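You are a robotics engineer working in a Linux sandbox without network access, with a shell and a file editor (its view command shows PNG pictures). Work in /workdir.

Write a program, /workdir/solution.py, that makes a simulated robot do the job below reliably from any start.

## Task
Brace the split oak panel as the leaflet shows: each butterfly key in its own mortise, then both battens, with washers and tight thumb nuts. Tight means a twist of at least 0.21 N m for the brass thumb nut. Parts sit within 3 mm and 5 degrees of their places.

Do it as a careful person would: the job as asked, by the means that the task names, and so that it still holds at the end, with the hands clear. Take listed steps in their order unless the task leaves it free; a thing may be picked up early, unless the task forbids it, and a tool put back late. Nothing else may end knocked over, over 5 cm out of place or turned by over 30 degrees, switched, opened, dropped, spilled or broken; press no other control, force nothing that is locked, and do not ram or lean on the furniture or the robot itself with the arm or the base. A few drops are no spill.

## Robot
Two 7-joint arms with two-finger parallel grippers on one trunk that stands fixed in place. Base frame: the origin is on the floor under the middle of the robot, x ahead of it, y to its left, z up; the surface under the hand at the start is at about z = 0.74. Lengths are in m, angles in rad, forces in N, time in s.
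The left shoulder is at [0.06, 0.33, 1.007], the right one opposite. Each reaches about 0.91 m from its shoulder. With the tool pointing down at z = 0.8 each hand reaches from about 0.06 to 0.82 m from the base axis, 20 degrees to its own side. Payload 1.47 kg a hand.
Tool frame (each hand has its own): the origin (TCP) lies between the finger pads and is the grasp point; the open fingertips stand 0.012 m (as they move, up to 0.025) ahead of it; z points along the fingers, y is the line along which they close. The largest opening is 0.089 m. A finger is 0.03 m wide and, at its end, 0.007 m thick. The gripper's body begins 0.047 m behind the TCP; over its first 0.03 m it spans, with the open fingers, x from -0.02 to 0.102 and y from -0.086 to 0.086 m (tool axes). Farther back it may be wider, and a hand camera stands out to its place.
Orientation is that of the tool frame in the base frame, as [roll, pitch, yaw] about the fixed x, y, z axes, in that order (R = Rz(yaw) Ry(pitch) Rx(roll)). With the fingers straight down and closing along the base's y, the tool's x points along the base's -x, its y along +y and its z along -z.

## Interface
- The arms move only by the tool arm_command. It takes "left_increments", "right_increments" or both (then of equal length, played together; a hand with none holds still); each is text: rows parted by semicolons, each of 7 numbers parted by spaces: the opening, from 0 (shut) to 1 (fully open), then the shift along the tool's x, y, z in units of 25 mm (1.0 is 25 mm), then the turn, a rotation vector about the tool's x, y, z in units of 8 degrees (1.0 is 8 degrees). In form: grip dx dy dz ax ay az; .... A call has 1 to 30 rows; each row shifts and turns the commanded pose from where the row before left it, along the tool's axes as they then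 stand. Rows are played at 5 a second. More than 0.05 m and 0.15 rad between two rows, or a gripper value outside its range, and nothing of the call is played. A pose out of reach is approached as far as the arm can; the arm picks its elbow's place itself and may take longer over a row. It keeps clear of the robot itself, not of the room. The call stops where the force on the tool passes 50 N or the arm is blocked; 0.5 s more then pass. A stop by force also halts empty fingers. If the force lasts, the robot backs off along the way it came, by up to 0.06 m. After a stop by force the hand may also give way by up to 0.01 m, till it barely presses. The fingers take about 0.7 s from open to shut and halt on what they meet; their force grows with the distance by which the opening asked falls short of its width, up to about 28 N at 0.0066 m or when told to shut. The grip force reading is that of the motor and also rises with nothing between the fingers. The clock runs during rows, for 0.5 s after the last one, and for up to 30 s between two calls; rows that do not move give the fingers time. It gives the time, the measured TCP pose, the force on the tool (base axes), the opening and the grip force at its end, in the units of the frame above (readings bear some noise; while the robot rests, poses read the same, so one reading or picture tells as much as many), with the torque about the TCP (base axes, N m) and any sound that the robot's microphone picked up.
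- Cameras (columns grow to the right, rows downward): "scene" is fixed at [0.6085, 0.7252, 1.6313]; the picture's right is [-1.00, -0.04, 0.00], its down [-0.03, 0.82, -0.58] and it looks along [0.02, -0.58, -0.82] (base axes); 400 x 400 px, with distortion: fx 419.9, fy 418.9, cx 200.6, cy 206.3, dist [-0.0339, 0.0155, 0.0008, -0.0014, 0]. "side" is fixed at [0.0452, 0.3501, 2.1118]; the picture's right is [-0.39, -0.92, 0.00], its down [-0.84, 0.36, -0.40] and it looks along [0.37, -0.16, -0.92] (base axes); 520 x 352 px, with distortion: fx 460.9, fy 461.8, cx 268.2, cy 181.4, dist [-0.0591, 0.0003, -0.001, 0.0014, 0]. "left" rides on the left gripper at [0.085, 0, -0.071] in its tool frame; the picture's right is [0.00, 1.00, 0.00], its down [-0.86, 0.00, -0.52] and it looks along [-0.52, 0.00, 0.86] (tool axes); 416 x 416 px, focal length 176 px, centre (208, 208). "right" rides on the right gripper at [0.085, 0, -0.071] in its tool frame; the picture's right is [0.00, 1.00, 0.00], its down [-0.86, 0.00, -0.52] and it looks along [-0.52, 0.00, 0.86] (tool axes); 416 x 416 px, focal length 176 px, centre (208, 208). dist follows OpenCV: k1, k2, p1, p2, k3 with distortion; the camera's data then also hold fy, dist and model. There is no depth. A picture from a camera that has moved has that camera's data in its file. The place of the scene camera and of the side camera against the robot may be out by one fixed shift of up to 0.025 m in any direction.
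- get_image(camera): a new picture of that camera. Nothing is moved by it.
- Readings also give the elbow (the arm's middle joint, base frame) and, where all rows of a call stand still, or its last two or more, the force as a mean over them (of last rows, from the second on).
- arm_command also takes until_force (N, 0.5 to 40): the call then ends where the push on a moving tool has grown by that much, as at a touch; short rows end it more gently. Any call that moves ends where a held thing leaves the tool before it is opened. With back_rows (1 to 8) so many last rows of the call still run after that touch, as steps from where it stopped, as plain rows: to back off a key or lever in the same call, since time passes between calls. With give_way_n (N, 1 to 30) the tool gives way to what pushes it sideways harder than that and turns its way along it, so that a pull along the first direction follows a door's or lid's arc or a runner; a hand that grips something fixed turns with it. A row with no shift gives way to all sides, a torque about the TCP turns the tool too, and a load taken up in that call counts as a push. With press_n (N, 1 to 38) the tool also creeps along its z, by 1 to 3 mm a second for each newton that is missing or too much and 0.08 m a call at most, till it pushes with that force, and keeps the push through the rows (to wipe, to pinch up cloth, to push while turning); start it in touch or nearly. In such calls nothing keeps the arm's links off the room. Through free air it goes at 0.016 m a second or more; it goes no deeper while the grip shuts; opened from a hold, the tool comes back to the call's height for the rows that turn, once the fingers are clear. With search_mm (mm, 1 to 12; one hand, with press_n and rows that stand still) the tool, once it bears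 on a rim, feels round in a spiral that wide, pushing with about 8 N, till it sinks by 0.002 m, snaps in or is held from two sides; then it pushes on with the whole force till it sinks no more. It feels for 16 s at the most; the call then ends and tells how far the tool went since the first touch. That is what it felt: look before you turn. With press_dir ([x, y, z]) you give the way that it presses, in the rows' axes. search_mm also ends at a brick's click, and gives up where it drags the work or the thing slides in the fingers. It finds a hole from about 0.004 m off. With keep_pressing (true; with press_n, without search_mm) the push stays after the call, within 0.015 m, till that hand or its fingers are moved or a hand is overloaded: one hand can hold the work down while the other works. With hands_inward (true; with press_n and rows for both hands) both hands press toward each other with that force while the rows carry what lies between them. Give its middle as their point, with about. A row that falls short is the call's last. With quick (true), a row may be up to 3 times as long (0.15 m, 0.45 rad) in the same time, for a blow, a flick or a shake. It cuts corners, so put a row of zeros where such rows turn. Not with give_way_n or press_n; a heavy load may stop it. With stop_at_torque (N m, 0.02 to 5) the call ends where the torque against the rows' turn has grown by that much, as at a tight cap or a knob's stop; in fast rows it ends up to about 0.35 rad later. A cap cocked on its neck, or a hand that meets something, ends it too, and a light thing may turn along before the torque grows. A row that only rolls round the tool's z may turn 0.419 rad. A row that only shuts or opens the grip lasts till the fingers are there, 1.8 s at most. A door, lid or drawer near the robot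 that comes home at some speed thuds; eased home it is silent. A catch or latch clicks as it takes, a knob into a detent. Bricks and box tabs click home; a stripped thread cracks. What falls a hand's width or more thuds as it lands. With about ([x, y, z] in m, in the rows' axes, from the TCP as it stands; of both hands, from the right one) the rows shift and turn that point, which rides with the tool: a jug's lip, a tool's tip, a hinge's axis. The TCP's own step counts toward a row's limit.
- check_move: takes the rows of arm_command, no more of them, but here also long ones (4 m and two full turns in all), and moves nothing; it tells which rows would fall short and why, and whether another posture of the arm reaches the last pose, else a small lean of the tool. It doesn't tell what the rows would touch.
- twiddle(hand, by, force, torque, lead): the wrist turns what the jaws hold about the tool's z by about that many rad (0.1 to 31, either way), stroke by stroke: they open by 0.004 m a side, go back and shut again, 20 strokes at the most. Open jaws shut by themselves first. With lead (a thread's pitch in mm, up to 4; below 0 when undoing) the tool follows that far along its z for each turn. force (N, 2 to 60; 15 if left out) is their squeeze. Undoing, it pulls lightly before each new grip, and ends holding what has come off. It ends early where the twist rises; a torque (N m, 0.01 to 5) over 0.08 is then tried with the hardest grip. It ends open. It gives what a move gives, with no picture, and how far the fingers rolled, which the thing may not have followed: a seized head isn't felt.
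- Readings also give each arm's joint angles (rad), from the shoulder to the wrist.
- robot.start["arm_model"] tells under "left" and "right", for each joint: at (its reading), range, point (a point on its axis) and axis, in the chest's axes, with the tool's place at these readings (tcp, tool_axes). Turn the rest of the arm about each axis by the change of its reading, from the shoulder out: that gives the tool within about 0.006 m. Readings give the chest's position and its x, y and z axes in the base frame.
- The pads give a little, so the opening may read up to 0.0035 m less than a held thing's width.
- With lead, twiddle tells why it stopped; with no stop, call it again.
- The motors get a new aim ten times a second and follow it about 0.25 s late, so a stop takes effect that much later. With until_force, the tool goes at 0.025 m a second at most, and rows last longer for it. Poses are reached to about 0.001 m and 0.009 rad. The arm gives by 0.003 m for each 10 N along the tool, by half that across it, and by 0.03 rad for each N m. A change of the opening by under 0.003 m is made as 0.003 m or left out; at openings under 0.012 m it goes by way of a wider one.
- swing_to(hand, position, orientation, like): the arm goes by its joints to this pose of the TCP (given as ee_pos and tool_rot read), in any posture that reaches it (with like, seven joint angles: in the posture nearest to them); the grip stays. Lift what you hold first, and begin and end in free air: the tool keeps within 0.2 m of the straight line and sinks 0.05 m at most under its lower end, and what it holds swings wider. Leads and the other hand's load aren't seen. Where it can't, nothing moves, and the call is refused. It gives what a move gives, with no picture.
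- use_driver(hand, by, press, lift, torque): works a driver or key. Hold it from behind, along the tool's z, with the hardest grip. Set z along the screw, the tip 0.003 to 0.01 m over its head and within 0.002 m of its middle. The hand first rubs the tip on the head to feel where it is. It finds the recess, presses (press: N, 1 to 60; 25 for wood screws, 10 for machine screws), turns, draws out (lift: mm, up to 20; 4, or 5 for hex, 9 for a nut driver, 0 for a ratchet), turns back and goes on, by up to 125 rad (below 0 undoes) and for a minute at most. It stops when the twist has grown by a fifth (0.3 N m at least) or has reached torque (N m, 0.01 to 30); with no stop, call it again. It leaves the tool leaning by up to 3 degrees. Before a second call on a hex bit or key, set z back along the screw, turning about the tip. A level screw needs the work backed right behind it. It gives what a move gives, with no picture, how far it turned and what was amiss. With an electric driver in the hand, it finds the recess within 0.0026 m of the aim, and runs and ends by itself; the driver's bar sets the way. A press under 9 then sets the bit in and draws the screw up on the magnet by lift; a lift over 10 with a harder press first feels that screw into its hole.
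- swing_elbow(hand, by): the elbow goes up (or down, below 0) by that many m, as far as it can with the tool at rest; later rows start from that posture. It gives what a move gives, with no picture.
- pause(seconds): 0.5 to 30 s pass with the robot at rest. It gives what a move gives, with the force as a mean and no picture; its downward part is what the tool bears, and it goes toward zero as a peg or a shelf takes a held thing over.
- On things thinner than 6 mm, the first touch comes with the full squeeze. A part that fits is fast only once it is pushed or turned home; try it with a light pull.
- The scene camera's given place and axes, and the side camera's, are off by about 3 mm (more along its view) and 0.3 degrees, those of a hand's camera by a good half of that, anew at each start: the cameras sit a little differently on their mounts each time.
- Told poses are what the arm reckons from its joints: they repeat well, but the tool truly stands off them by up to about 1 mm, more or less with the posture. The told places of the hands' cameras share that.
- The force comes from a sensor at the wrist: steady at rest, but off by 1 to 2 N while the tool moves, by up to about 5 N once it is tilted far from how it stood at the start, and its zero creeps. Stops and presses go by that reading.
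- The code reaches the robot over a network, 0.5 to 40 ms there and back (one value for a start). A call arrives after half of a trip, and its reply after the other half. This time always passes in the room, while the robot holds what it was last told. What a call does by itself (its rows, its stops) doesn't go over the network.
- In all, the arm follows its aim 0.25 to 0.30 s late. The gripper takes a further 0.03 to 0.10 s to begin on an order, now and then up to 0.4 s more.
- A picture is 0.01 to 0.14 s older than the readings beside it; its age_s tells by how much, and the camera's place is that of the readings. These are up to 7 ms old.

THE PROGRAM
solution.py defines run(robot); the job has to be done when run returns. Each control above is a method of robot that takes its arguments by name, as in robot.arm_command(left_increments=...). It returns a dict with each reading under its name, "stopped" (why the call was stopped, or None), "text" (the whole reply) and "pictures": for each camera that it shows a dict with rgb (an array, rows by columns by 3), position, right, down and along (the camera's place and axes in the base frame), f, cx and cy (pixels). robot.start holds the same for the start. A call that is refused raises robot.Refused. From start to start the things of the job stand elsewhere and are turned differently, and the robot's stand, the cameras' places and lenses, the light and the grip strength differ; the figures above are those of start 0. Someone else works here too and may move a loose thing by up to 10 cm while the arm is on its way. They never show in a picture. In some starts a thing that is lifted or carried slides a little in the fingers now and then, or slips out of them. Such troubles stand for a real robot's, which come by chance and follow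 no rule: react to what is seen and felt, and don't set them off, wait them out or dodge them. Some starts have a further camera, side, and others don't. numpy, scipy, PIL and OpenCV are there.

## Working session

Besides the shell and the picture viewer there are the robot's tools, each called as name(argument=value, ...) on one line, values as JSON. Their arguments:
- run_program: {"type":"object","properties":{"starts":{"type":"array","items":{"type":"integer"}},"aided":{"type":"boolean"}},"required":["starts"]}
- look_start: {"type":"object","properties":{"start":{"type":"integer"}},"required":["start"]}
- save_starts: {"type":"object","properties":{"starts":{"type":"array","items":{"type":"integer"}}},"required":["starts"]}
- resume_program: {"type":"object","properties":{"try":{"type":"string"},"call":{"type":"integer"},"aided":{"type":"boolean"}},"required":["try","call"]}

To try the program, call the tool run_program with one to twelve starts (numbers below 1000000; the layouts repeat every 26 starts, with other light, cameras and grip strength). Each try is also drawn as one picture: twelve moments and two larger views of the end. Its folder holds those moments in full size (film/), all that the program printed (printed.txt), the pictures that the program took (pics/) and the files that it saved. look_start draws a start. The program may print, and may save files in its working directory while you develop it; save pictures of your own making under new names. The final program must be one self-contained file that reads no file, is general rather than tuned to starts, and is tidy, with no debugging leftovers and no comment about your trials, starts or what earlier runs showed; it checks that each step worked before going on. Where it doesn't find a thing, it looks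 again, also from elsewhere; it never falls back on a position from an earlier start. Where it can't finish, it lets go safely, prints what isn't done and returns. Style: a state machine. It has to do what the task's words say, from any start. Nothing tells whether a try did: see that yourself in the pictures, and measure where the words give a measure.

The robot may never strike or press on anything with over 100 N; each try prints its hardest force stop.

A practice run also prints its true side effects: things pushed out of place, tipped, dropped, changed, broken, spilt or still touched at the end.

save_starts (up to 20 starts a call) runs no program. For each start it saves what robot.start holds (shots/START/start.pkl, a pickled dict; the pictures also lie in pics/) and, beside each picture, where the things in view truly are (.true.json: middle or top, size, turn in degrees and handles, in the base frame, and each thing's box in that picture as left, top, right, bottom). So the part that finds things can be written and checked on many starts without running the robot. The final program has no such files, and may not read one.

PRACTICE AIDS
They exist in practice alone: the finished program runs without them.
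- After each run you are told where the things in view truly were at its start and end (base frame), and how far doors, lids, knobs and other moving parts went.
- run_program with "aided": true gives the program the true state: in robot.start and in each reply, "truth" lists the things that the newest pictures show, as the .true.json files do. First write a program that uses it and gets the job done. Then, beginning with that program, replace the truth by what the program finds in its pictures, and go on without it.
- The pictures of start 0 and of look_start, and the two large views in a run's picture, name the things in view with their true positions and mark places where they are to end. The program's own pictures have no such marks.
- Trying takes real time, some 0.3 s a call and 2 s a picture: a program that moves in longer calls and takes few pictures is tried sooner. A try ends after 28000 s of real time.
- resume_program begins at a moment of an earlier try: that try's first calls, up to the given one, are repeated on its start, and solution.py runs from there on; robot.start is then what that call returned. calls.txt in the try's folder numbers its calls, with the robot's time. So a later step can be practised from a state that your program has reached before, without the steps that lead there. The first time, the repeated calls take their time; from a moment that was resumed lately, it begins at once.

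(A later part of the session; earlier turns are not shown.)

run_program(starts=[3,4,5,6,7,8,9,10,11,12,13,14], aided=true)

```text
start 3: the program ran to its end; ended at 1058 s after 676 calls; force stops 0; side effects: none; picture: runs/015_start3/film.png
truly, at the start (base frame, m): small butterfly key middle [0.692, -0.066, 0.751], turned 58.0 degrees; large butterfly key middle [0.414, 0.369, 0.751], turned -19.0 degrees; medium butterfly key middle [0.6, 0.493, 0.751], turned 137.0 degrees; extra large butterfly key middle [0.501, -0.146, 0.751], turned 80.0 degrees; pale batten middle [0.397, 0.206, 0.749], turned 178.0 degrees; pale batten middle [0.538, -0.066, 0.749], turned -78.0 degrees; thick white washer middle [0.811, 0.494, 0.744], turned -134.0 degrees; thick white washer middle [0.474, 0.441, 0.744], turned -28.0 degrees; thick white washer middle [0.602, -0.136, 0.744], turned -33.0 degrees; thick white washer middle [0.699, -0.005, 0.744], turned 72.0 degrees; brass thumb nut middle [0.527, 0.417, 0.748], turned 75.0 degrees; brass thumb nut middle [0.726, 0.318, 0.748], turned -11.0 degrees; brass thumb nut middle [0.724, 0.121, 0.748], turned 24.0 degrees; brass thumb nut middle [0.809, -0.113, 0.748], turned 25.0 degrees; gilt capital middle [0.444, -0.238, 0.748], turned -90.0 degrees; gilt capital middle [0.384, -0.238, 0.748], turned -90.0 degrees
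truly, at the end (base frame, m): small butterfly key middle [0.565, 0.312, 0.772], turned 90.0 degrees; large butterfly key middle [0.565, 0.203, 0.772], turned -90.0 degrees; medium butterfly key middle [0.565, 0.144, 0.772], turned 90.0 degrees; extra large butterfly key middle [0.565, 0.037, 0.772], turned 90.0 degrees; pale batten middle [0.566, 0.09, 0.779], turned 90.0 degrees; pale batten middle [0.565, 0.259, 0.779], turned -90.0 degrees; thick white washer middle [0.633, 0.26, 0.792], turned -164.0 degrees; thick white washer middle [0.498, 0.089, 0.792], turned -72.0 degrees; thick white washer middle [0.633, 0.09, 0.792], turned -2.0 degrees; thick white washer middle [0.497, 0.26, 0.792], turned 72.0 degrees; brass thumb nut middle [0.497, 0.089, 0.804], turned -176.0 degrees; brass thumb nut middle [0.633, 0.26, 0.804], turned 66.0 degrees; brass thumb nut middle [0.633, 0.09, 0.804], turned 98.0 degrees; brass thumb nut middle [0.497, 0.09, 0.82], turned 31.0 degrees; gilt gable middle [0.349, -0.5, 0.767], turned -90.0 degrees; gilt cornice middle [0.419, -0.56, 0.748], turned -90.0 degrees
477 fit: the left hand did not get where it was sent (stopped in row 5 (left hand): the held thing left the tool; the commanded pose is now the measured one)
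527 fit: the thumb nut has shifted in the fingers
724 thread: the thumb nut on the near stud of the first batten is not between the fingers
931 set_down: the right hand did not get where it was sent (stopped in row 4 (right hand): the held thing left the tool; the commanded pose is now the measured one)
1000 fit: the thumb nut has shifted in the fingers
1026 fit: the thumb nut has shifted in the fingers
1051 fit: the thumb nut has shifted in the fingers
1051 not done: the thumb nut on the near stud of the first batten
1051 not done: the thumb nut on the near stud of the second batten

start 4: the program ran to its end; ended at 511 s after 325 calls; force stops 0; side effects: none; picture: runs/015_start4/film.png
truly, at the start (base frame, m): small butterfly key middle [0.439, -0.216, 0.751], turned 113.0 degrees; large butterfly key middle [0.372, 0.076, 0.751], turned -24.0 degrees; medium butterfly key middle [0.61, 0.321, 0.751], turned 170.0 degrees; extra large butterfly key middle [0.79, -0.265, 0.751], turned -61.0 degrees; pale batten middle [0.537, 0.259, 0.749], turned -91.0 degrees; pale batten middle [0.603, -0.278, 0.749], turned -46.0 degrees; thick white washer middle [0.44, 0.306, 0.744], turned -25.0 degrees; thick white washer middle [0.716, 0.237, 0.744], turned -48.0 degrees; thick white washer middle [0.709, -0.017, 0.744], turned -49.0 degrees; thick white washer middle [0.732, -0.149, 0.744], turned 20.0 degrees; brass thumb nut middle [0.867, 0.281, 0.748], turned 121.0 degrees; brass thumb nut middle [0.72, 0.151, 0.748], turned 58.0 degrees; brass thumb nut middle [0.715, 0.065, 0.748], turned 12.0 degrees; brass thumb nut middle [0.71, -0.282, 0.748], turned 93.0 degrees; split oak panel middle [0.564, 0.025, 0.776], turned -90.0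 degrees; gilt capital middle [0.384, -0.388, 0.748], turned -90.0 degrees
truly, at the end (base frame, m): small butterfly key middle [0.564, 0.164, 0.772], turned 90.0 degrees; large butterfly key middle [0.564, 0.053, 0.772], turned -90.0 degrees; medium butterfly key middle [0.564, -0.005, 0.772], turned 90.0 degrees; extra large butterfly key middle [0.563, -0.113, 0.772], turned -90.0 degrees; pale batten middle [0.565, 0.111, 0.779], turned -90.0 degrees; pale batten middle [0.564, -0.059, 0.779], turned -90.0 degrees; thick white washer middle [0.44, 0.306, 0.744], turned -25.0 degrees; thick white washer middle [0.716, 0.237, 0.744], turned -48.0 degrees; thick white washer middle [0.709, -0.017, 0.744], turned -49.0 degrees; thick white washer middle [0.47, 0.107, 0.792], turned -62.0 degrees; brass thumb nut middle [0.867, 0.281, 0.748], turned 121.0 degrees; brass thumb nut middle [0.72, 0.151, 0.748], turned 58.0 degrees; brass thumb nut middle [0.715, 0.065, 0.748], turned 12.0 degrees; brass thumb nut middle [0.71, -0.282, 0.748], turned 93.0 degrees; red column middle [0.414, -0.51, 0.79], turned -90.0 degrees; blue column middle [0.469, -0.51, 0.79], turned -90.0 degrees
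184 the extra large key is no longer where it was; looking round for it
343 fit: the right hand did not get where it was sent (out of reach)
372 fit: the right hand did not get where it was sent (out of reach)
399 fit: the right hand did not get where it was sent (out of reach)
425 fit: the right hand did not get where it was sent (out of reach)
452 fit: the right hand did not get where it was sent (out of reach)
477 fit: the right hand did not get where it was sent (out of reach)
503 fit: the right hand did not get where it was sent (out of reach)
503 not done: the washer on the far stud of the first batten
503 not done: the washer on the near stud of the first batten
503 not done: the washer on the far stud of the second batten
503 not done: the washer on the near stud of the second batten
503 not done: the thumb nut on the far stud of the first batten
503 not done: the thumb nut on the near stud of the first batten
503 not done: the thumb nut on the far stud of the second batten
503 not done: the thumb nut on the near stud of the second batten

start 5: the program ran to its end; ended at 509 s after 332 calls; force stops 0; side effects: none; picture: runs/015_start5/film.png
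truly, at the start (base frame, m): small butterfly key middle [0.332, -0.202, 0.751], turned -93.0 degrees; large butterfly key middle [0.702, 0.29, 0.751], turned 77.0 degrees; medium butterfly key middle [0.698, 0.235, 0.751], turned 82.0 degrees; extra large butterfly key middle [0.496, -0.306, 0.751], turned -25.0 degrees; pale batten middle [0.329, 0.137, 0.749], turned -105.0 degrees; pale batten middle [0.499, -0.224, 0.749], turned -88.0 degrees; thick white washer middle [0.796, 0.306, 0.744], turned 102.0 degrees; thick white washer middle [0.634, 0.37, 0.744], turned -1.0 degrees; thick white washer middle [0.707, 0.008, 0.744], turned 133.0 degrees; thick white washer middle [0.719, -0.1, 0.744], turned 178.0 degrees; brass thumb nut middle [0.719, 0.119, 0.748], turned -92.0 degrees; brass thumb nut middle [0.586, 0.332, 0.748], turned -119.0 degrees; brass thumb nut middle [0.776, -0.272, 0.748], turned 108.0 degrees; brass thumb nut middle [0.711, -0.221, 0.748], turned 37.0 degrees; split oak panel middle [0.564, 0.025, 0.776], turned -90.0 degrees; gilt capital middle [0.384, -0.388, 0.748], turned -90.0 degrees
truly, at the end (base frame, m): small butterfly key middle [0.564, 0.163, 0.772], turned -90.0 degrees; large butterfly key middle [0.564, 0.053, 0.772], turned -90.0 degrees; medium butterfly key middle [0.564, -0.005, 0.772], turned 90.0 degrees; extra large butterfly key middle [0.563, -0.113, 0.772], turned 90.0 degrees; pale batten middle [0.564, 0.109, 0.779], turned -90.0 degrees; pale batten middle [0.564, -0.06, 0.779], turned -90.0 degrees; thick white washer middle [0.496, 0.11, 0.792], turned 72.0 degrees; thick white washer middle [0.495, -0.061, 0.792], turned -77.0 degrees; thick white washer middle [0.707, 0.008, 0.744], turned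 133.0 degrees; thick white washer middle [0.632, 0.109, 0.792], turned 179.0 degrees; brass thumb nut middle [0.719, 0.119, 0.748], turned -92.0 degrees; brass thumb nut middle [0.586, 0.332, 0.748], turned -119.0 degrees; brass thumb nut middle [0.776, -0.272, 0.748], turned 108.0 degrees; brass thumb nut middle [0.711, -0.221, 0.748], turned 37.0 degrees; red column middle [0.414, -0.51, 0.79], turned -90.0 degrees; blue column middle [0.469, -0.51, 0.79], turned -90.0 degrees
182 pick: the fingers closed to 0 mm, which is not the medium key
371 fit: the right hand did not get where it was sent (out of reach)
494 pick: the right hand did not get where it was sent (out of reach)
496 recover: the right hand did not get where it was sent (out of reach)
499 recover: the right hand did not get where it was sent (out of reach)
502 recover: the right hand did not get where it was sent (out of reach)
504 recover: the right hand did not get where it was sent (out of reach)
504 not done: the washer on the far stud of the first batten
504 not done: the thumb nut on the far stud of the first batten
504 not done: the thumb nut on the near stud of the first batten
504 not done: the thumb nut on the far stud of the second batten
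504 not done: the thumb nut on the near stud of the second batten

start 6: the program ran to its end; ended at 1030 s after 626 calls; force stops 0; side effects: none; picture: runs/015_start6/film.png
truly, at the start (base frame, m): small butterfly key middle [0.38, 0.225, 0.751], turned 40.0 degrees; large butterfly key middle [0.581, 0.539, 0.751], turned 65.0 degrees; medium butterfly key middle [0.793, 0.483, 0.751], turned 136.0 degrees; extra large butterfly key middle [0.559, -0.066, 0.751], turned -174.0 degrees; pale batten middle [0.425, 0.49, 0.749], turned 81.0 degrees; pale batten middle [0.574, 0.02, 0.749], turned -92.0 degrees; thick white washer middle [0.734, 0.169, 0.744], turned 135.0 degrees; thick white washer middle [0.604, 0.451, 0.744], turned -72.0 degrees; thick white washer middle [0.507, -0.076, 0.744], turned -49.0 degrees; thick white washer middle [0.731, -0.03, 0.744], turned 35.0 degrees; brass thumb nut middle [0.721, 0.241, 0.748], turned -132.0 degrees; brass thumb nut middle [0.701, 0.501, 0.748], turned 118.0 degrees; brass thumb nut middle [0.401, -0.011, 0.748], turned 70.0 degrees; brass thumb nut middle [0.632, -0.105, 0.748], turned -125.0 degrees; gilt capital middle [0.444, -0.188, 0.748], turned -90.0 degrees; gilt capital middle [0.504, -0.188, 0.748], turned -90.0 degrees
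truly, at the end (base frame, m): small butterfly key middle [0.564, 0.363, 0.772], turned 90.0 degrees; large butterfly key middle [0.564, 0.253, 0.772], turned -90.0 degrees; medium butterfly key middle [0.564, 0.195, 0.772], turned 90.0 degrees; extra large butterfly key middle [0.564, 0.087, 0.772], turned -90.0 degrees; pale batten middle [0.565, 0.31, 0.779], turned 89.0 degrees; pale batten middle [0.564, 0.14, 0.779], turned -90.0 degrees; thick white washer middle [0.496, 0.31, 0.792], turned -75.0 degrees; thick white washer middle [0.632, 0.311, 0.792], turned -147.0 degrees; thick white washer middle [0.496, 0.141, 0.792], turned -3.0 degrees; thick white washer middle [0.632, 0.14, 0.792], turned 95.0 degrees; brass thumb nut middle [0.632, 0.14, 0.804], turned -92.0 degrees; brass thumb nut middle [0.632, 0.31, 0.804], turned 97.0 degrees; brass thumb nut middle [0.496, 0.14, 0.804], turned 75.0 degrees; brass thumb nut middle [0.496, 0.31, 0.804], turned -56.0 degrees; gilt gable middle [0.349, -0.45, 0.767], turned -90.0 degrees; gilt cornice middle [0.419, -0.51, 0.748], turned -90.0 degrees
727 fit: the thumb nut has shifted in the fingers

start 7: the program ran to its end; ended at 523 s after 297 calls; force stops 0; side effects: none; picture: runs/015_start7/film.png
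truly, at the start (base frame, m): small butterfly key middle [0.394, -0.142, 0.751], turned 3.0 degrees; large butterfly key middle [0.71, 0.258, 0.751], turned 96.0 degrees; medium butterfly key middle [0.443, 0.299, 0.751], turned 118.0 degrees; extra large butterfly key middle [0.39, -0.014, 0.751], turned -165.0 degrees; pale batten middle [0.32, 0.249, 0.749], turned 156.0 degrees; pale batten middle [0.452, -0.305, 0.749], turned 71.0 degrees; thick white washer middle [0.567, 0.255, 0.744], turned 135.0 degrees; thick white washer middle [0.662, 0.31, 0.744], turned 6.0 degrees; thick white washer middle [0.711, 0.025, 0.744], turned -5.0 degrees; thick white washer middle [0.581, -0.229, 0.744], turned -168.0 degrees; brass thumb nut middle [0.566, 0.327, 0.748], turned -42.0 degrees; brass thumb nut middle [0.734, 0.074, 0.748], turned 52.0 degrees; brass thumb nut middle [0.721, -0.028, 0.748], turned -44.0 degrees; brass thumb nut middle [0.717, -0.194, 0.748], turned -83.0 degrees; gilt capital middle [0.564, -0.388, 0.748], turned -90.0 degrees; gilt capital middle [0.504, -0.388, 0.748], turned -90.0 degrees
truly, at the end (base frame, m): small butterfly key middle [0.563, 0.163, 0.772], turned -90.0 degrees; large butterfly key middle [0.564, 0.053, 0.772], turned 91.0 degrees; medium butterfly key middle [0.564, -0.005, 0.772], turned 90.0 degrees; extra large butterfly key middle [0.563, -0.113, 0.772], turned -90.0 degrees; pale batten middle [0.32, 0.249, 0.749], turned 156.0 degrees; pale batten middle [0.452, -0.305, 0.749], turned 71.0 degrees; thick white washer middle [0.662, 0.31, 0.744], turned 6.0 degrees; thick white washer middle [0.711, 0.025, 0.744], turned -5.0 degrees; thick white washer middle [0.581, -0.229, 0.744], turned -168.0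 degrees; brass thumb nut middle [0.734, 0.074, 0.748], turned 52.0 degrees; brass thumb nut middle [0.721, -0.028, 0.748], turned -44.0 degrees; brass thumb nut middle [0.717, -0.194, 0.748], turned -83.0 degrees; red column middle [0.414, -0.51, 0.79], turned -90.0 degrees; blue column middle [0.469, -0.51, 0.79], turned -90.0 degrees; red column middle [0.524, -0.51, 0.79], turned -90.0 degrees; gilt gable middle [0.349, -0.65, 0.767], turned -90.0 degrees
234 pick: the right hand did not get where it was sent (out of reach)
281 pick: the right hand did not get where it was sent (out of reach)
328 pick: the right hand did not get where it was sent (out of reach)
375 pick: the right hand did not get where it was sent (out of reach)
422 pick: the right hand did not get where it was sent (out of reach)
470 pick: the right hand did not get where it was sent (out of reach)
517 pick: the right hand did not get where it was sent (out of reach)
517 not done: the first batten
517 not done: the second batten
517 not done: the washer on the far stud of the first batten
517 not done: the washer on the near stud of the first batten
517 not done: the washer on the far stud of the second batten
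517 not done: the washer on the near stud of the second batten
517 not done: the thumb nut on the far stud of the first batten
517 not done: the thumb nut on the near stud of the first batten
517 not done: the thumb nut on the far stud of the second batten
517 not done: the thumb nut on the near stud of the second batten

start 8: the program ran to its end; ended at 1111 s after 659 calls; force stops 0; side effects: none; picture: runs/015_start8/film.png
truly, at the start (base frame, m): small butterfly key middle [0.828, -0.168, 0.751], turned 79.0 degrees; large butterfly key middle [0.664, 0.422, 0.751], turned -142.0 degrees; medium butterfly key middle [0.817, 0.461, 0.751], turned 94.0 degrees; extra large butterfly key middle [0.661, -0.213, 0.751], turned -1.0 degrees; pale batten middle [0.481, 0.349, 0.749], turned -77.0 degrees; pale batten middle [0.434, -0.127, 0.749], turned -95.0 degrees; thick white washer middle [0.713, 0.185, 0.744], turned -99.0 degrees; thick white washer middle [0.46, 0.446, 0.744], turned 176.0 degrees; thick white washer middle [0.729, 0.14, 0.744], turned 4.0 degrees; thick white washer middle [0.73, 0.237, 0.744], turned -177.0 degrees; brass thumb nut middle [0.325, 0.27, 0.748], turned -130.0 degrees; brass thumb nut middle [0.747, 0.457, 0.748], turned 69.0 degrees; brass thumb nut middle [0.622, -0.117, 0.748], turned 175.0 degrees; brass thumb nut middle [0.707, -0.058, 0.748], turned 110.0 degrees; gilt capital middle [0.444, -0.288, 0.748], turned -90.0 degrees; gilt capital middle [0.384, -0.288, 0.748], turned -90.0 degrees
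truly, at the end (base frame, m): small butterfly key middle [0.564, 0.263, 0.772], turned 90.0 degrees; large butterfly key middle [0.564, 0.154, 0.772], turned 90.0 degrees; medium butterfly key middle [0.564, 0.096, 0.772], turned 90.0 degrees; extra large butterfly key middle [0.564, -0.012, 0.772], turned 90.0 degrees; pale batten middle [0.564, 0.039, 0.779], turned -90.0 degrees; pale batten middle [0.564, 0.21, 0.779], turned -90.0 degrees; thick white washer middle [0.497, 0.04, 0.792], turned -93.0 degrees; thick white washer middle [0.633, 0.21, 0.792], turned 87.0 degrees; thick white washer middle [0.632, 0.04, 0.792], turned 73.0 degrees; thick white washer middle [0.497, 0.21, 0.792], turned -102.0 degrees; brass thumb nut middle [0.496, 0.04, 0.804], turned -151.0 degrees; brass thumb nut middle [0.496, 0.21, 0.804], turned 34.0 degrees; brass thumb nut middle [0.632, 0.04, 0.804], turned 156.0 degrees; brass thumb nut middle [0.632, 0.21, 0.804], turned 67.0 degrees; gilt gable middle [0.349, -0.55, 0.767], turned -90.0 degrees; red column middle [0.414, -0.41, 0.79], turned -90.0 degrees
115 the large key is no longer where it was; looking round for it

start 9: the program ran to its end; ended at 411 s after 248 calls; force stops 0; side effects: none; picture: runs/015_start9/film.png
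truly, at the start (base frame, m): small butterfly key middle [0.402, 0.132, 0.751], turned 142.0 degrees; large butterfly key middle [0.551, 0.465, 0.751], turned -95.0 degrees; medium butterfly key middle [0.881, 0.413, 0.751], turned 32.0 degrees; extra large butterfly key middle [0.359, -0.122, 0.751], turned 16.0 degrees; pale batten middle [0.341, 0.313, 0.749], turned -67.0 degrees; pale batten middle [0.588, -0.086, 0.749], turned -86.0 degrees; thick white washer middle [0.704, 0.171, 0.744], turned 158.0 degrees; thick white washer middle [0.718, 0.377, 0.744], turned -109.0 degrees; thick white washer middle [0.578, -0.163, 0.744], turned -117.0 degrees; thick white washer middle [0.706, 0.109, 0.744], turned -91.0 degrees; brass thumb nut middle [0.609, 0.354, 0.748], turned 60.0 degrees; brass thumb nut middle [0.479, 0.477, 0.748], turned -83.0 degrees; brass thumb nut middle [0.718, 0.233, 0.748], turned 25.0 degrees; brass thumb nut middle [0.39, -0.001, 0.748], turned -94.0 degrees; split oak panel middle [0.564, 0.125, 0.776], turned -90.0 degrees; gilt capital middle [0.384, -0.288, 0.748], turned -90.0 degrees
truly, at the end (base frame, m): small butterfly key middle [0.564, 0.263, 0.772], turned 90.0 degrees; large butterfly key middle [0.564, 0.153, 0.772], turned 90.0 degrees; medium butterfly key middle [0.913, 0.404, 0.751], turned 47.0 degrees; extra large butterfly key middle [0.564, -0.013, 0.772], turned 90.0 degrees; pale batten middle [0.341, 0.313, 0.749], turned -67.0 degrees; pale batten middle [0.588, -0.086, 0.749], turned -86.0 degrees; thick white washer middle [0.704, 0.171, 0.744], turned 158.0 degrees; thick white washer middle [0.718, 0.377, 0.744], turned -109.0 degrees; thick white washer middle [0.578, -0.163, 0.744], turned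 -117.0 degrees; thick white washer middle [0.706, 0.109, 0.744], turned -91.0 degrees; brass thumb nut middle [0.609, 0.354, 0.748], turned 60.0 degrees; brass thumb nut middle [0.479, 0.477, 0.748], turned -83.0 degrees; brass thumb nut middle [0.718, 0.233, 0.748], turned 25.0 degrees; brass thumb nut middle [0.39, -0.001, 0.748], turned -94.0 degrees; gilt gable middle [0.349, -0.55, 0.767], turned -90.0 degrees; red column middle [0.414, -0.41, 0.79], turned -90.0 degrees
186 pick: the fingers closed to 0 mm, which is not the medium key
218 choose: no part for the next step is to be seen within reach
255 choose: no part for the next step is to be seen within reach
291 choose: no part for the next step is to be seen within reach
327 choose: no part for the next step is to be seen within reach
364 choose: no part for the next step is to be seen within reach
401 choose: no part for the next step is to be seen within reach
401 not done: the medium key
401 not done: the first batten
401 not done: the second batten
401 not done: the washer on the far stud of the first batten
401 not done: the washer on the near stud of the first batten
401 not done: the washer on the far stud of the second batten
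401 not done: the washer on the near stud of the second batten
401 not done: the thumb nut on the far stud of the first batten
401 not done: the thumb nut on the near stud of the first batten
401 not done: the thumb nut on the far stud of the second batten
401 not done: the thumb nut on the near stud of the second batten

start 10: the program ran to its end; ended at 657 s after 447 calls; force stops 0; side effects: none; picture: runs/015_start10/film.png
truly, at the start (base frame, m): small butterfly key middle [0.663, -0.075, 0.751], turned -164.0 degrees; large butterfly key middle [0.647, 0.417, 0.751], turned -153.0 degrees; medium butterfly key middle [0.562, 0.424, 0.751], turned 63.0 degrees; extra large butterfly key middle [0.597, -0.081, 0.751], turned -26.0 degrees; pale batten middle [0.407, 0.406, 0.749], turned 96.0 degrees; pale batten middle [0.331, 0.004, 0.749], turned 87.0 degrees; thick white washer middle [0.724, 0.358, 0.744], turned -47.0 degrees; thick white washer middle [0.449, 0.467, 0.744], turned 179.0 degrees; thick white washer middle [0.725, 0.21, 0.744], turned -140.0 degrees; thick white washer middle [0.71, 0.131, 0.744], turned -16.0 degrees; brass thumb nut middle [0.536, 0.503, 0.748], turned 44.0 degrees; brass thumb nut middle [0.737, 0.44, 0.748], turned -142.0 degrees; brass thumb nut middle [0.781, -0.12, 0.748], turned -147.0 degrees; brass thumb nut middle [0.721, 0.056, 0.748], turned 91.0 degrees; split oak panel middle [0.564, 0.175, 0.776], turned -90.0 degrees; gilt capital middle [0.384, -0.238, 0.748], turned -90.0 degrees
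truly, at the end (base frame, m): small butterfly key middle [0.564, 0.313, 0.772], turned -90.0 degrees; large butterfly key middle [0.564, 0.203, 0.772], turned 90.0 degrees; medium butterfly key middle [0.564, 0.145, 0.772], turned -90.0 degrees; extra large butterfly key middle [0.563, 0.038, 0.772], turned -90.0 degrees; pale batten middle [0.564, 0.09, 0.779], turned 90.0 degrees; pale batten middle [0.565, 0.261, 0.779], turned 90.0 degrees; thick white washer middle [0.632, 0.26, 0.792], turned -136.0 degrees; thick white washer middle [0.496, 0.091, 0.792], turned 64.0 degrees; thick white washer middle [0.632, 0.09, 0.792], turned -140.0 degrees; thick white washer middle [0.496, 0.26, 0.792], turned 60.0 degrees; brass thumb nut middle [0.495, 0.09, 0.804], turned -52.0 degrees; brass thumb nut middle [0.737, 0.44, 0.748], turned -142.0 degrees; brass thumb nut middle [0.781, -0.12, 0.748], turned -147.0 degrees; brass thumb nut middle [0.721, 0.056, 0.748], turned 91.0 degrees; gilt gable middle [0.349, -0.5, 0.767], turned -90.0 degrees; gilt cornice middle [0.419, -0.56, 0.748], turned -90.0 degrees
207 pick: the fingers closed to 0 mm, which is not the small key
498 fit: the left hand did not get where it was sent (stopped in row 5 (left hand): the held thing left the tool; the commanded pose is now the measured one)
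551 fit: the thumb nut has shifted in the fingers
576 fit: the thumb nut has shifted in the fingers
601 fit: the thumb nut has shifted in the fingers
625 fit: the thumb nut has shifted in the fingers
651 fit: the thumb nut has shifted in the fingers
651 not done: the thumb nut on the far stud of the first batten
651 not done: the thumb nut on the near stud of the first batten
651 not done: the thumb nut on the far stud of the second batten
651 not done: the thumb nut on the near stud of the second batten

start 11: the program ran to its end; ended at 558 s after 308 calls; force stops 1, the hardest at 50 N; side effects: sp slat2 was pushed out of place; picture: runs/015_start11/film.png
truly, at the start (base frame, m): small butterfly key middle [0.713, 0.031, 0.751], turned 173.0 degrees; large butterfly key middle [0.684, 0.523, 0.751], turned 58.0 degrees; medium butterfly key middle [0.72, 0.281, 0.751], turned 5.0 degrees; extra large butterfly key middle [0.492, -0.117, 0.751], turned -5.0 degrees; pale batten middle [0.538, 0.455, 0.749], turned -93.0 degrees; pale batten middle [0.461, -0.02, 0.749], turned -99.0 degrees; thick white washer middle [0.757, 0.515, 0.744], turned -4.0 degrees; thick white washer middle [0.607, 0.556, 0.744], turned -49.0 degrees; thick white washer middle [0.378, 0.113, 0.744], turned -32.0 degrees; thick white washer middle [0.575, -0.093, 0.744], turned 70.0 degrees; brass thumb nut middle [0.713, 0.439, 0.748], turned 137.0 degrees; brass thumb nut middle [0.398, 0.462, 0.748], turned -156.0 degrees; brass thumb nut middle [0.718, 0.124, 0.748], turned 138.0 degrees; brass thumb nut middle [0.725, -0.061, 0.748], turned -2.0 degrees; gilt capital middle [0.504, -0.188, 0.748], turned -90.0 degrees; gilt capital middle [0.444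, -0.188, 0.748], turned -90.0 degrees
truly, at the end (base frame, m): small butterfly key middle [0.713, 0.031, 0.751], turned 173.0 degrees; large butterfly key middle [0.571, 0.26, 0.784], turned -66.0 degrees; medium butterfly key middle [0.72, 0.281, 0.751], turned 5.0 degrees; extra large butterfly key middle [0.564, 0.088, 0.772], turned 90.0 degrees; pale batten middle [0.538, 0.455, 0.749], turned -93.0 degrees; pale batten middle [0.461, -0.02, 0.749], turned -99.0 degrees; thick white washer middle [0.757, 0.515, 0.744], turned -4.0 degrees; thick white washer middle [0.607, 0.556, 0.744], turned -49.0 degrees; thick white washer middle [0.378, 0.113, 0.744], turned -32.0 degrees; thick white washer middle [0.575, -0.093, 0.744], turned 70.0 degrees; brass thumb nut middle [0.713, 0.439, 0.748], turned 137.0 degrees; brass thumb nut middle [0.398, 0.462, 0.748], turned -156.0 degrees; brass thumb nut middle [0.718, 0.124, 0.748], turned 138.0 degrees; brass thumb nut middle [0.725, -0.061, 0.748], turned -2.0 degrees; gilt gable middle [0.349, -0.45, 0.767], turned -90.0 degrees; gilt cornice middle [0.419, -0.51, 0.748], turned -90.0 degrees
127 fit: the left hand did not get where it was sent (stopped in row 25 (left hand): the held thing left the tool; the commanded pose is now the measured one)
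180 pick: the fingers closed to 38 mm, which is not the large key
224 the large key is no longer where it was; looking round for it
272 the large key is no longer where it was; looking round for it
330 pick: the fingers closed to 0 mm, which is not the large key
385 pick: the fingers closed to 0 mm, which is not the large key
439 pick: the fingers closed to 0 mm, which is not the large key
484 the large key is no longer where it was; looking round for it
500 pick: the fingers closed to 0 mm, which is not the large key
554 pick: the fingers closed to 0 mm, which is not the large key
554 not done: the medium key
554 not done: the large key
554 not done: the small key
554 not done: the first batten
554 not done: the second batten
554 not done: the washer on the far stud of the first batten
554 not done: the washer on the near stud of the first batten
554 not done: the washer on the far stud of the second batten
554 not done: the washer on the near stud of the second batten
554 not done: the thumb nut on the far stud of the first batten
554 not done: the thumb nut on the near stud of the first batten
554 not done: the thumb nut on the far stud of the second batten
554 not done: the thumb nut on the near stud of the second batten

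start 12: the program ran to its end; ended at 1178 s after 695 calls; force stops 0; side effects: none; picture: runs/015_start12/film.png
truly, at the start (base frame, m): small butterfly key middle [0.836, -0.076, 0.751], turned 117.0 degrees; large butterfly key middle [0.39, 0.411, 0.751], turned -4.0 degrees; medium butterfly key middle [0.472, 0.481, 0.751], turned -172.0 degrees; extra large butterfly key middle [0.35, 0.0, 0.751], turned -164.0 degrees; pale batten middle [0.568, 0.392, 0.749], turned -84.0 degrees; pale batten middle [0.555, -0.07, 0.749], turned 101.0 degrees; thick white washer middle [0.848, 0.441, 0.744], turned -47.0 degrees; thick white washer middle [0.655, 0.537, 0.744], turned 88.0 degrees; thick white washer middle [0.647, -0.133, 0.744], turned -47.0 degrees; thick white washer middle [0.412, -0.043, 0.744], turned -102.0 degrees; brass thumb nut middle [0.655, 0.47, 0.748], turned 28.0 degrees; brass thumb nut middle [0.724, 0.265, 0.748], turned -6.0 degrees; brass thumb nut middle [0.707, 0.053, 0.748], turned 27.0 degrees; brass thumb nut middle [0.724, -0.1, 0.748], turned -121.0 degrees; split oak panel middle [0.564, 0.175, 0.776], turned -90.0 degrees; gilt capital middle [0.384, -0.238, 0.748], turned -90.0 degrees
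truly, at the end (base frame, m): small butterfly key middle [0.564, 0.313, 0.772], turned 90.0 degrees; large butterfly key middle [0.564, 0.203, 0.772], turned -90.0 degrees; medium butterfly key middle [0.564, 0.145, 0.772], turned 90.0 degrees; extra large butterfly key middle [0.564, 0.037, 0.772], turned -90.0 degrees; pale batten middle [0.565, 0.26, 0.779], turned -90.0 degrees; pale batten middle [0.564, 0.09, 0.779], turned 90.0 degrees; thick white washer middle [0.632, 0.09, 0.792], turned -62.0 degrees; thick white washer middle [0.632, 0.259, 0.792], turned 73.0 degrees; thick white washer middle [0.496, 0.091, 0.792], turned -17.0 degrees; thick white washer middle [0.496, 0.26, 0.792], turned -68.0 degrees; brass thumb nut middle [0.496, 0.09, 0.804], turned -64.0 degrees; brass thumb nut middle [0.632, 0.26, 0.804], turned 92.0 degrees; brass thumb nut middle [0.496, 0.26, 0.804], turned -135.0 degrees; brass thumb nut middle [0.632, 0.09, 0.804], turned -93.0 degrees; gilt gable middle [0.349, -0.5, 0.767], turned -90.0 degrees; gilt cornice middle [0.419, -0.56, 0.748], turned -90.0 degrees
125 fit: the left hand did not get where it was sent (stopped in row 6 (left hand): the held thing left the tool; the commanded pose is now the measured one)

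start 13: the program ran to its end; ended at 1130 s after 661 calls; force stops 0; side effects: none; picture: runs/015_start13/film.png
truly, at the start (base frame, m): small butterfly key middle [0.721, -0.052, 0.751], turned -117.0 degrees; large butterfly key middle [0.707, 0.505, 0.751], turned 36.0 degrees; medium butterfly key middle [0.622, 0.496, 0.751], turned -44.0 degrees; extra large butterfly key middle [0.47, -0.104, 0.751], turned 48.0 degrees; pale batten middle [0.45, 0.472, 0.749], turned -94.0 degrees; pale batten middle [0.584, 0.006, 0.749], turned -99.0 degrees; thick white washer middle [0.729, 0.126, 0.744], turned -94.0 degrees; thick white washer middle [0.848, 0.54, 0.744], turned -170.0 degrees; thick white washer middle [0.735, 0.257, 0.744], turned 124.0 degrees; thick white washer middle [0.334, 0.056, 0.744], turned -162.0 degrees; brass thumb nut middle [0.723, 0.358, 0.748], turned -121.0 degrees; brass thumb nut middle [0.788, 0.484, 0.748], turned 72.0 degrees; brass thumb nut middle [0.695, 0.196, 0.748], turned 177.0 degrees; brass thumb nut middle [0.568, -0.08, 0.748], turned 48.0 degrees; gilt capital middle [0.384, -0.188, 0.748], turned -90.0 degrees; gilt capital middle [0.444, -0.188, 0.748], turned -90.0 degrees
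truly, at the end (base frame, m): small butterfly key middle [0.564, 0.364, 0.772], turned -90.0 degrees; large butterfly key middle [0.564, 0.253, 0.772], turned -90.0 degrees; medium butterfly key middle [0.564, 0.195, 0.772], turned -90.0 degrees; extra large butterfly key middle [0.564, 0.088, 0.772], turned 90.0 degrees; pale batten middle [0.564, 0.31, 0.779], turned -90.0 degrees; pale batten middle [0.564, 0.14, 0.779], turned -90.0 degrees; thick white washer middle [0.496, 0.14, 0.792], turned -93.0 degrees; thick white washer middle [0.496, 0.311, 0.792], turned 172.0 degrees; thick white washer middle [0.632, 0.14, 0.792], turned 140.0 degrees; thick white washer middle [0.632, 0.311, 0.792], turned -117.0 degrees; brass thumb nut middle [0.631, 0.311, 0.804], turned -51.0 degrees; brass thumb nut middle [0.495, 0.31, 0.804], turned -69.0 degrees; brass thumb nut middle [0.631, 0.141, 0.804], turned 96.0 degrees; brass thumb nut middle [0.495, 0.14, 0.804], turned 76.0 degrees; gilt gable middle [0.349, -0.45, 0.767], turned -90.0 degrees; gilt cornice middle [0.419, -0.51, 0.748], turned -90.0 degrees
113 the medium key is no longer where it was; looking round for it

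start 14: the program ran to its end; ended at 476 s after 250 calls; force stops 0; side effects: none; picture: runs/015_start14/film.png
truly, at the start (base frame, m): small butterfly key middle [0.758, -0.258, 0.751], turned 123.0 degrees; large butterfly key middle [0.427, 0.319, 0.751], turned -95.0 degrees; medium butterfly key middle [0.595, 0.357, 0.751], turned -88.0 degrees; extra large butterfly key middle [0.372, -0.164, 0.751], turned -62.0 degrees; pale batten middle [0.391, 0.099, 0.749], turned -18.0 degrees; pale batten middle [0.603, -0.198, 0.749], turned -86.0 degrees; thick white washer middle [0.804, 0.312, 0.744], turned -167.0 degrees; thick white washer middle [0.752, 0.354, 0.744], turned -114.0 degrees; thick white washer middle [0.733, -0.013, 0.744], turned -43.0 degrees; thick white washer middle [0.714, 0.105, 0.744], turned -159.0 degrees; brass thumb nut middle [0.651, 0.275, 0.748], turned 24.0 degrees; brass thumb nut middle [0.727, 0.209, 0.748], turned -20.0 degrees; brass thumb nut middle [0.73, -0.119, 0.748], turned -174.0 degrees; brass thumb nut middle [0.641, -0.258, 0.748], turned 117.0 degrees; gilt capital middle [0.504, -0.388, 0.748], turned -90.0 degrees; gilt capital middle [0.444, -0.388, 0.748], turned -90.0 degrees
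truly, at the end (base frame, m): small butterfly key middle [0.587, 0.119, 0.781], turned -106.0 degrees; large butterfly key middle [0.563, 0.054, 0.772], turned 90.0 degrees; medium butterfly key middle [0.563, -0.005, 0.772], turned 91.0 degrees; extra large butterfly key middle [0.563, -0.113, 0.772], turned -91.0 degrees; pale batten middle [0.391, 0.099, 0.749], turned -18.0 degrees; pale batten middle [0.603, -0.198, 0.749], turned -86.0 degrees; thick white washer middle [0.804, 0.312, 0.744], turned -167.0 degrees; thick white washer middle [0.752, 0.354, 0.744], turned -114.0 degrees; thick white washer middle [0.733, -0.013, 0.744], turned -43.0 degrees; thick white washer middle [0.714, 0.105, 0.744], turned -159.0 degrees; brass thumb nut middle [0.651, 0.275, 0.748], turned 24.0 degrees; brass thumb nut middle [0.727, 0.209, 0.748], turned -20.0 degrees; brass thumb nut middle [0.73, -0.119, 0.748], turned -174.0 degrees; brass thumb nut middle [0.641, -0.258, 0.748], turned 117.0 degrees; red column middle [0.414, -0.51, 0.79], turned -90.0 degrees; blue column middle [0.469, -0.51, 0.79], turned -90.0 degrees
100 fit: the right hand did not get where it was sent (stopped in row 23 (right hand): the held thing left the tool; the commanded pose is now the measured one)
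286 choose: no part for the next step is to be seen within reach
316 choose: no part for the next step is to be seen within reach
354 choose: no part for the next step is to be seen within reach
391 choose: no part for the next step is to be seen within reach
430 choose: no part for the next step is to be seen within reach
466 choose: no part for the next step is to be seen within reach
466 not done: the small key
466 not done: the first batten
466 not done: the second batten
466 not done: the washer on the far stud of the first batten
466 not done: the washer on the near stud of the first batten
466 not done: the washer on the far stud of the second batten
466 not done: the washer on the near stud of the second batten
466 not done: the thumb nut on the far stud of the first batten
466 not done: the thumb nut on the near stud of the first batten
466 not done: the thumb nut on the far stud of the second batten
466 not done: the thumb nut on the near stud of the second batten
```

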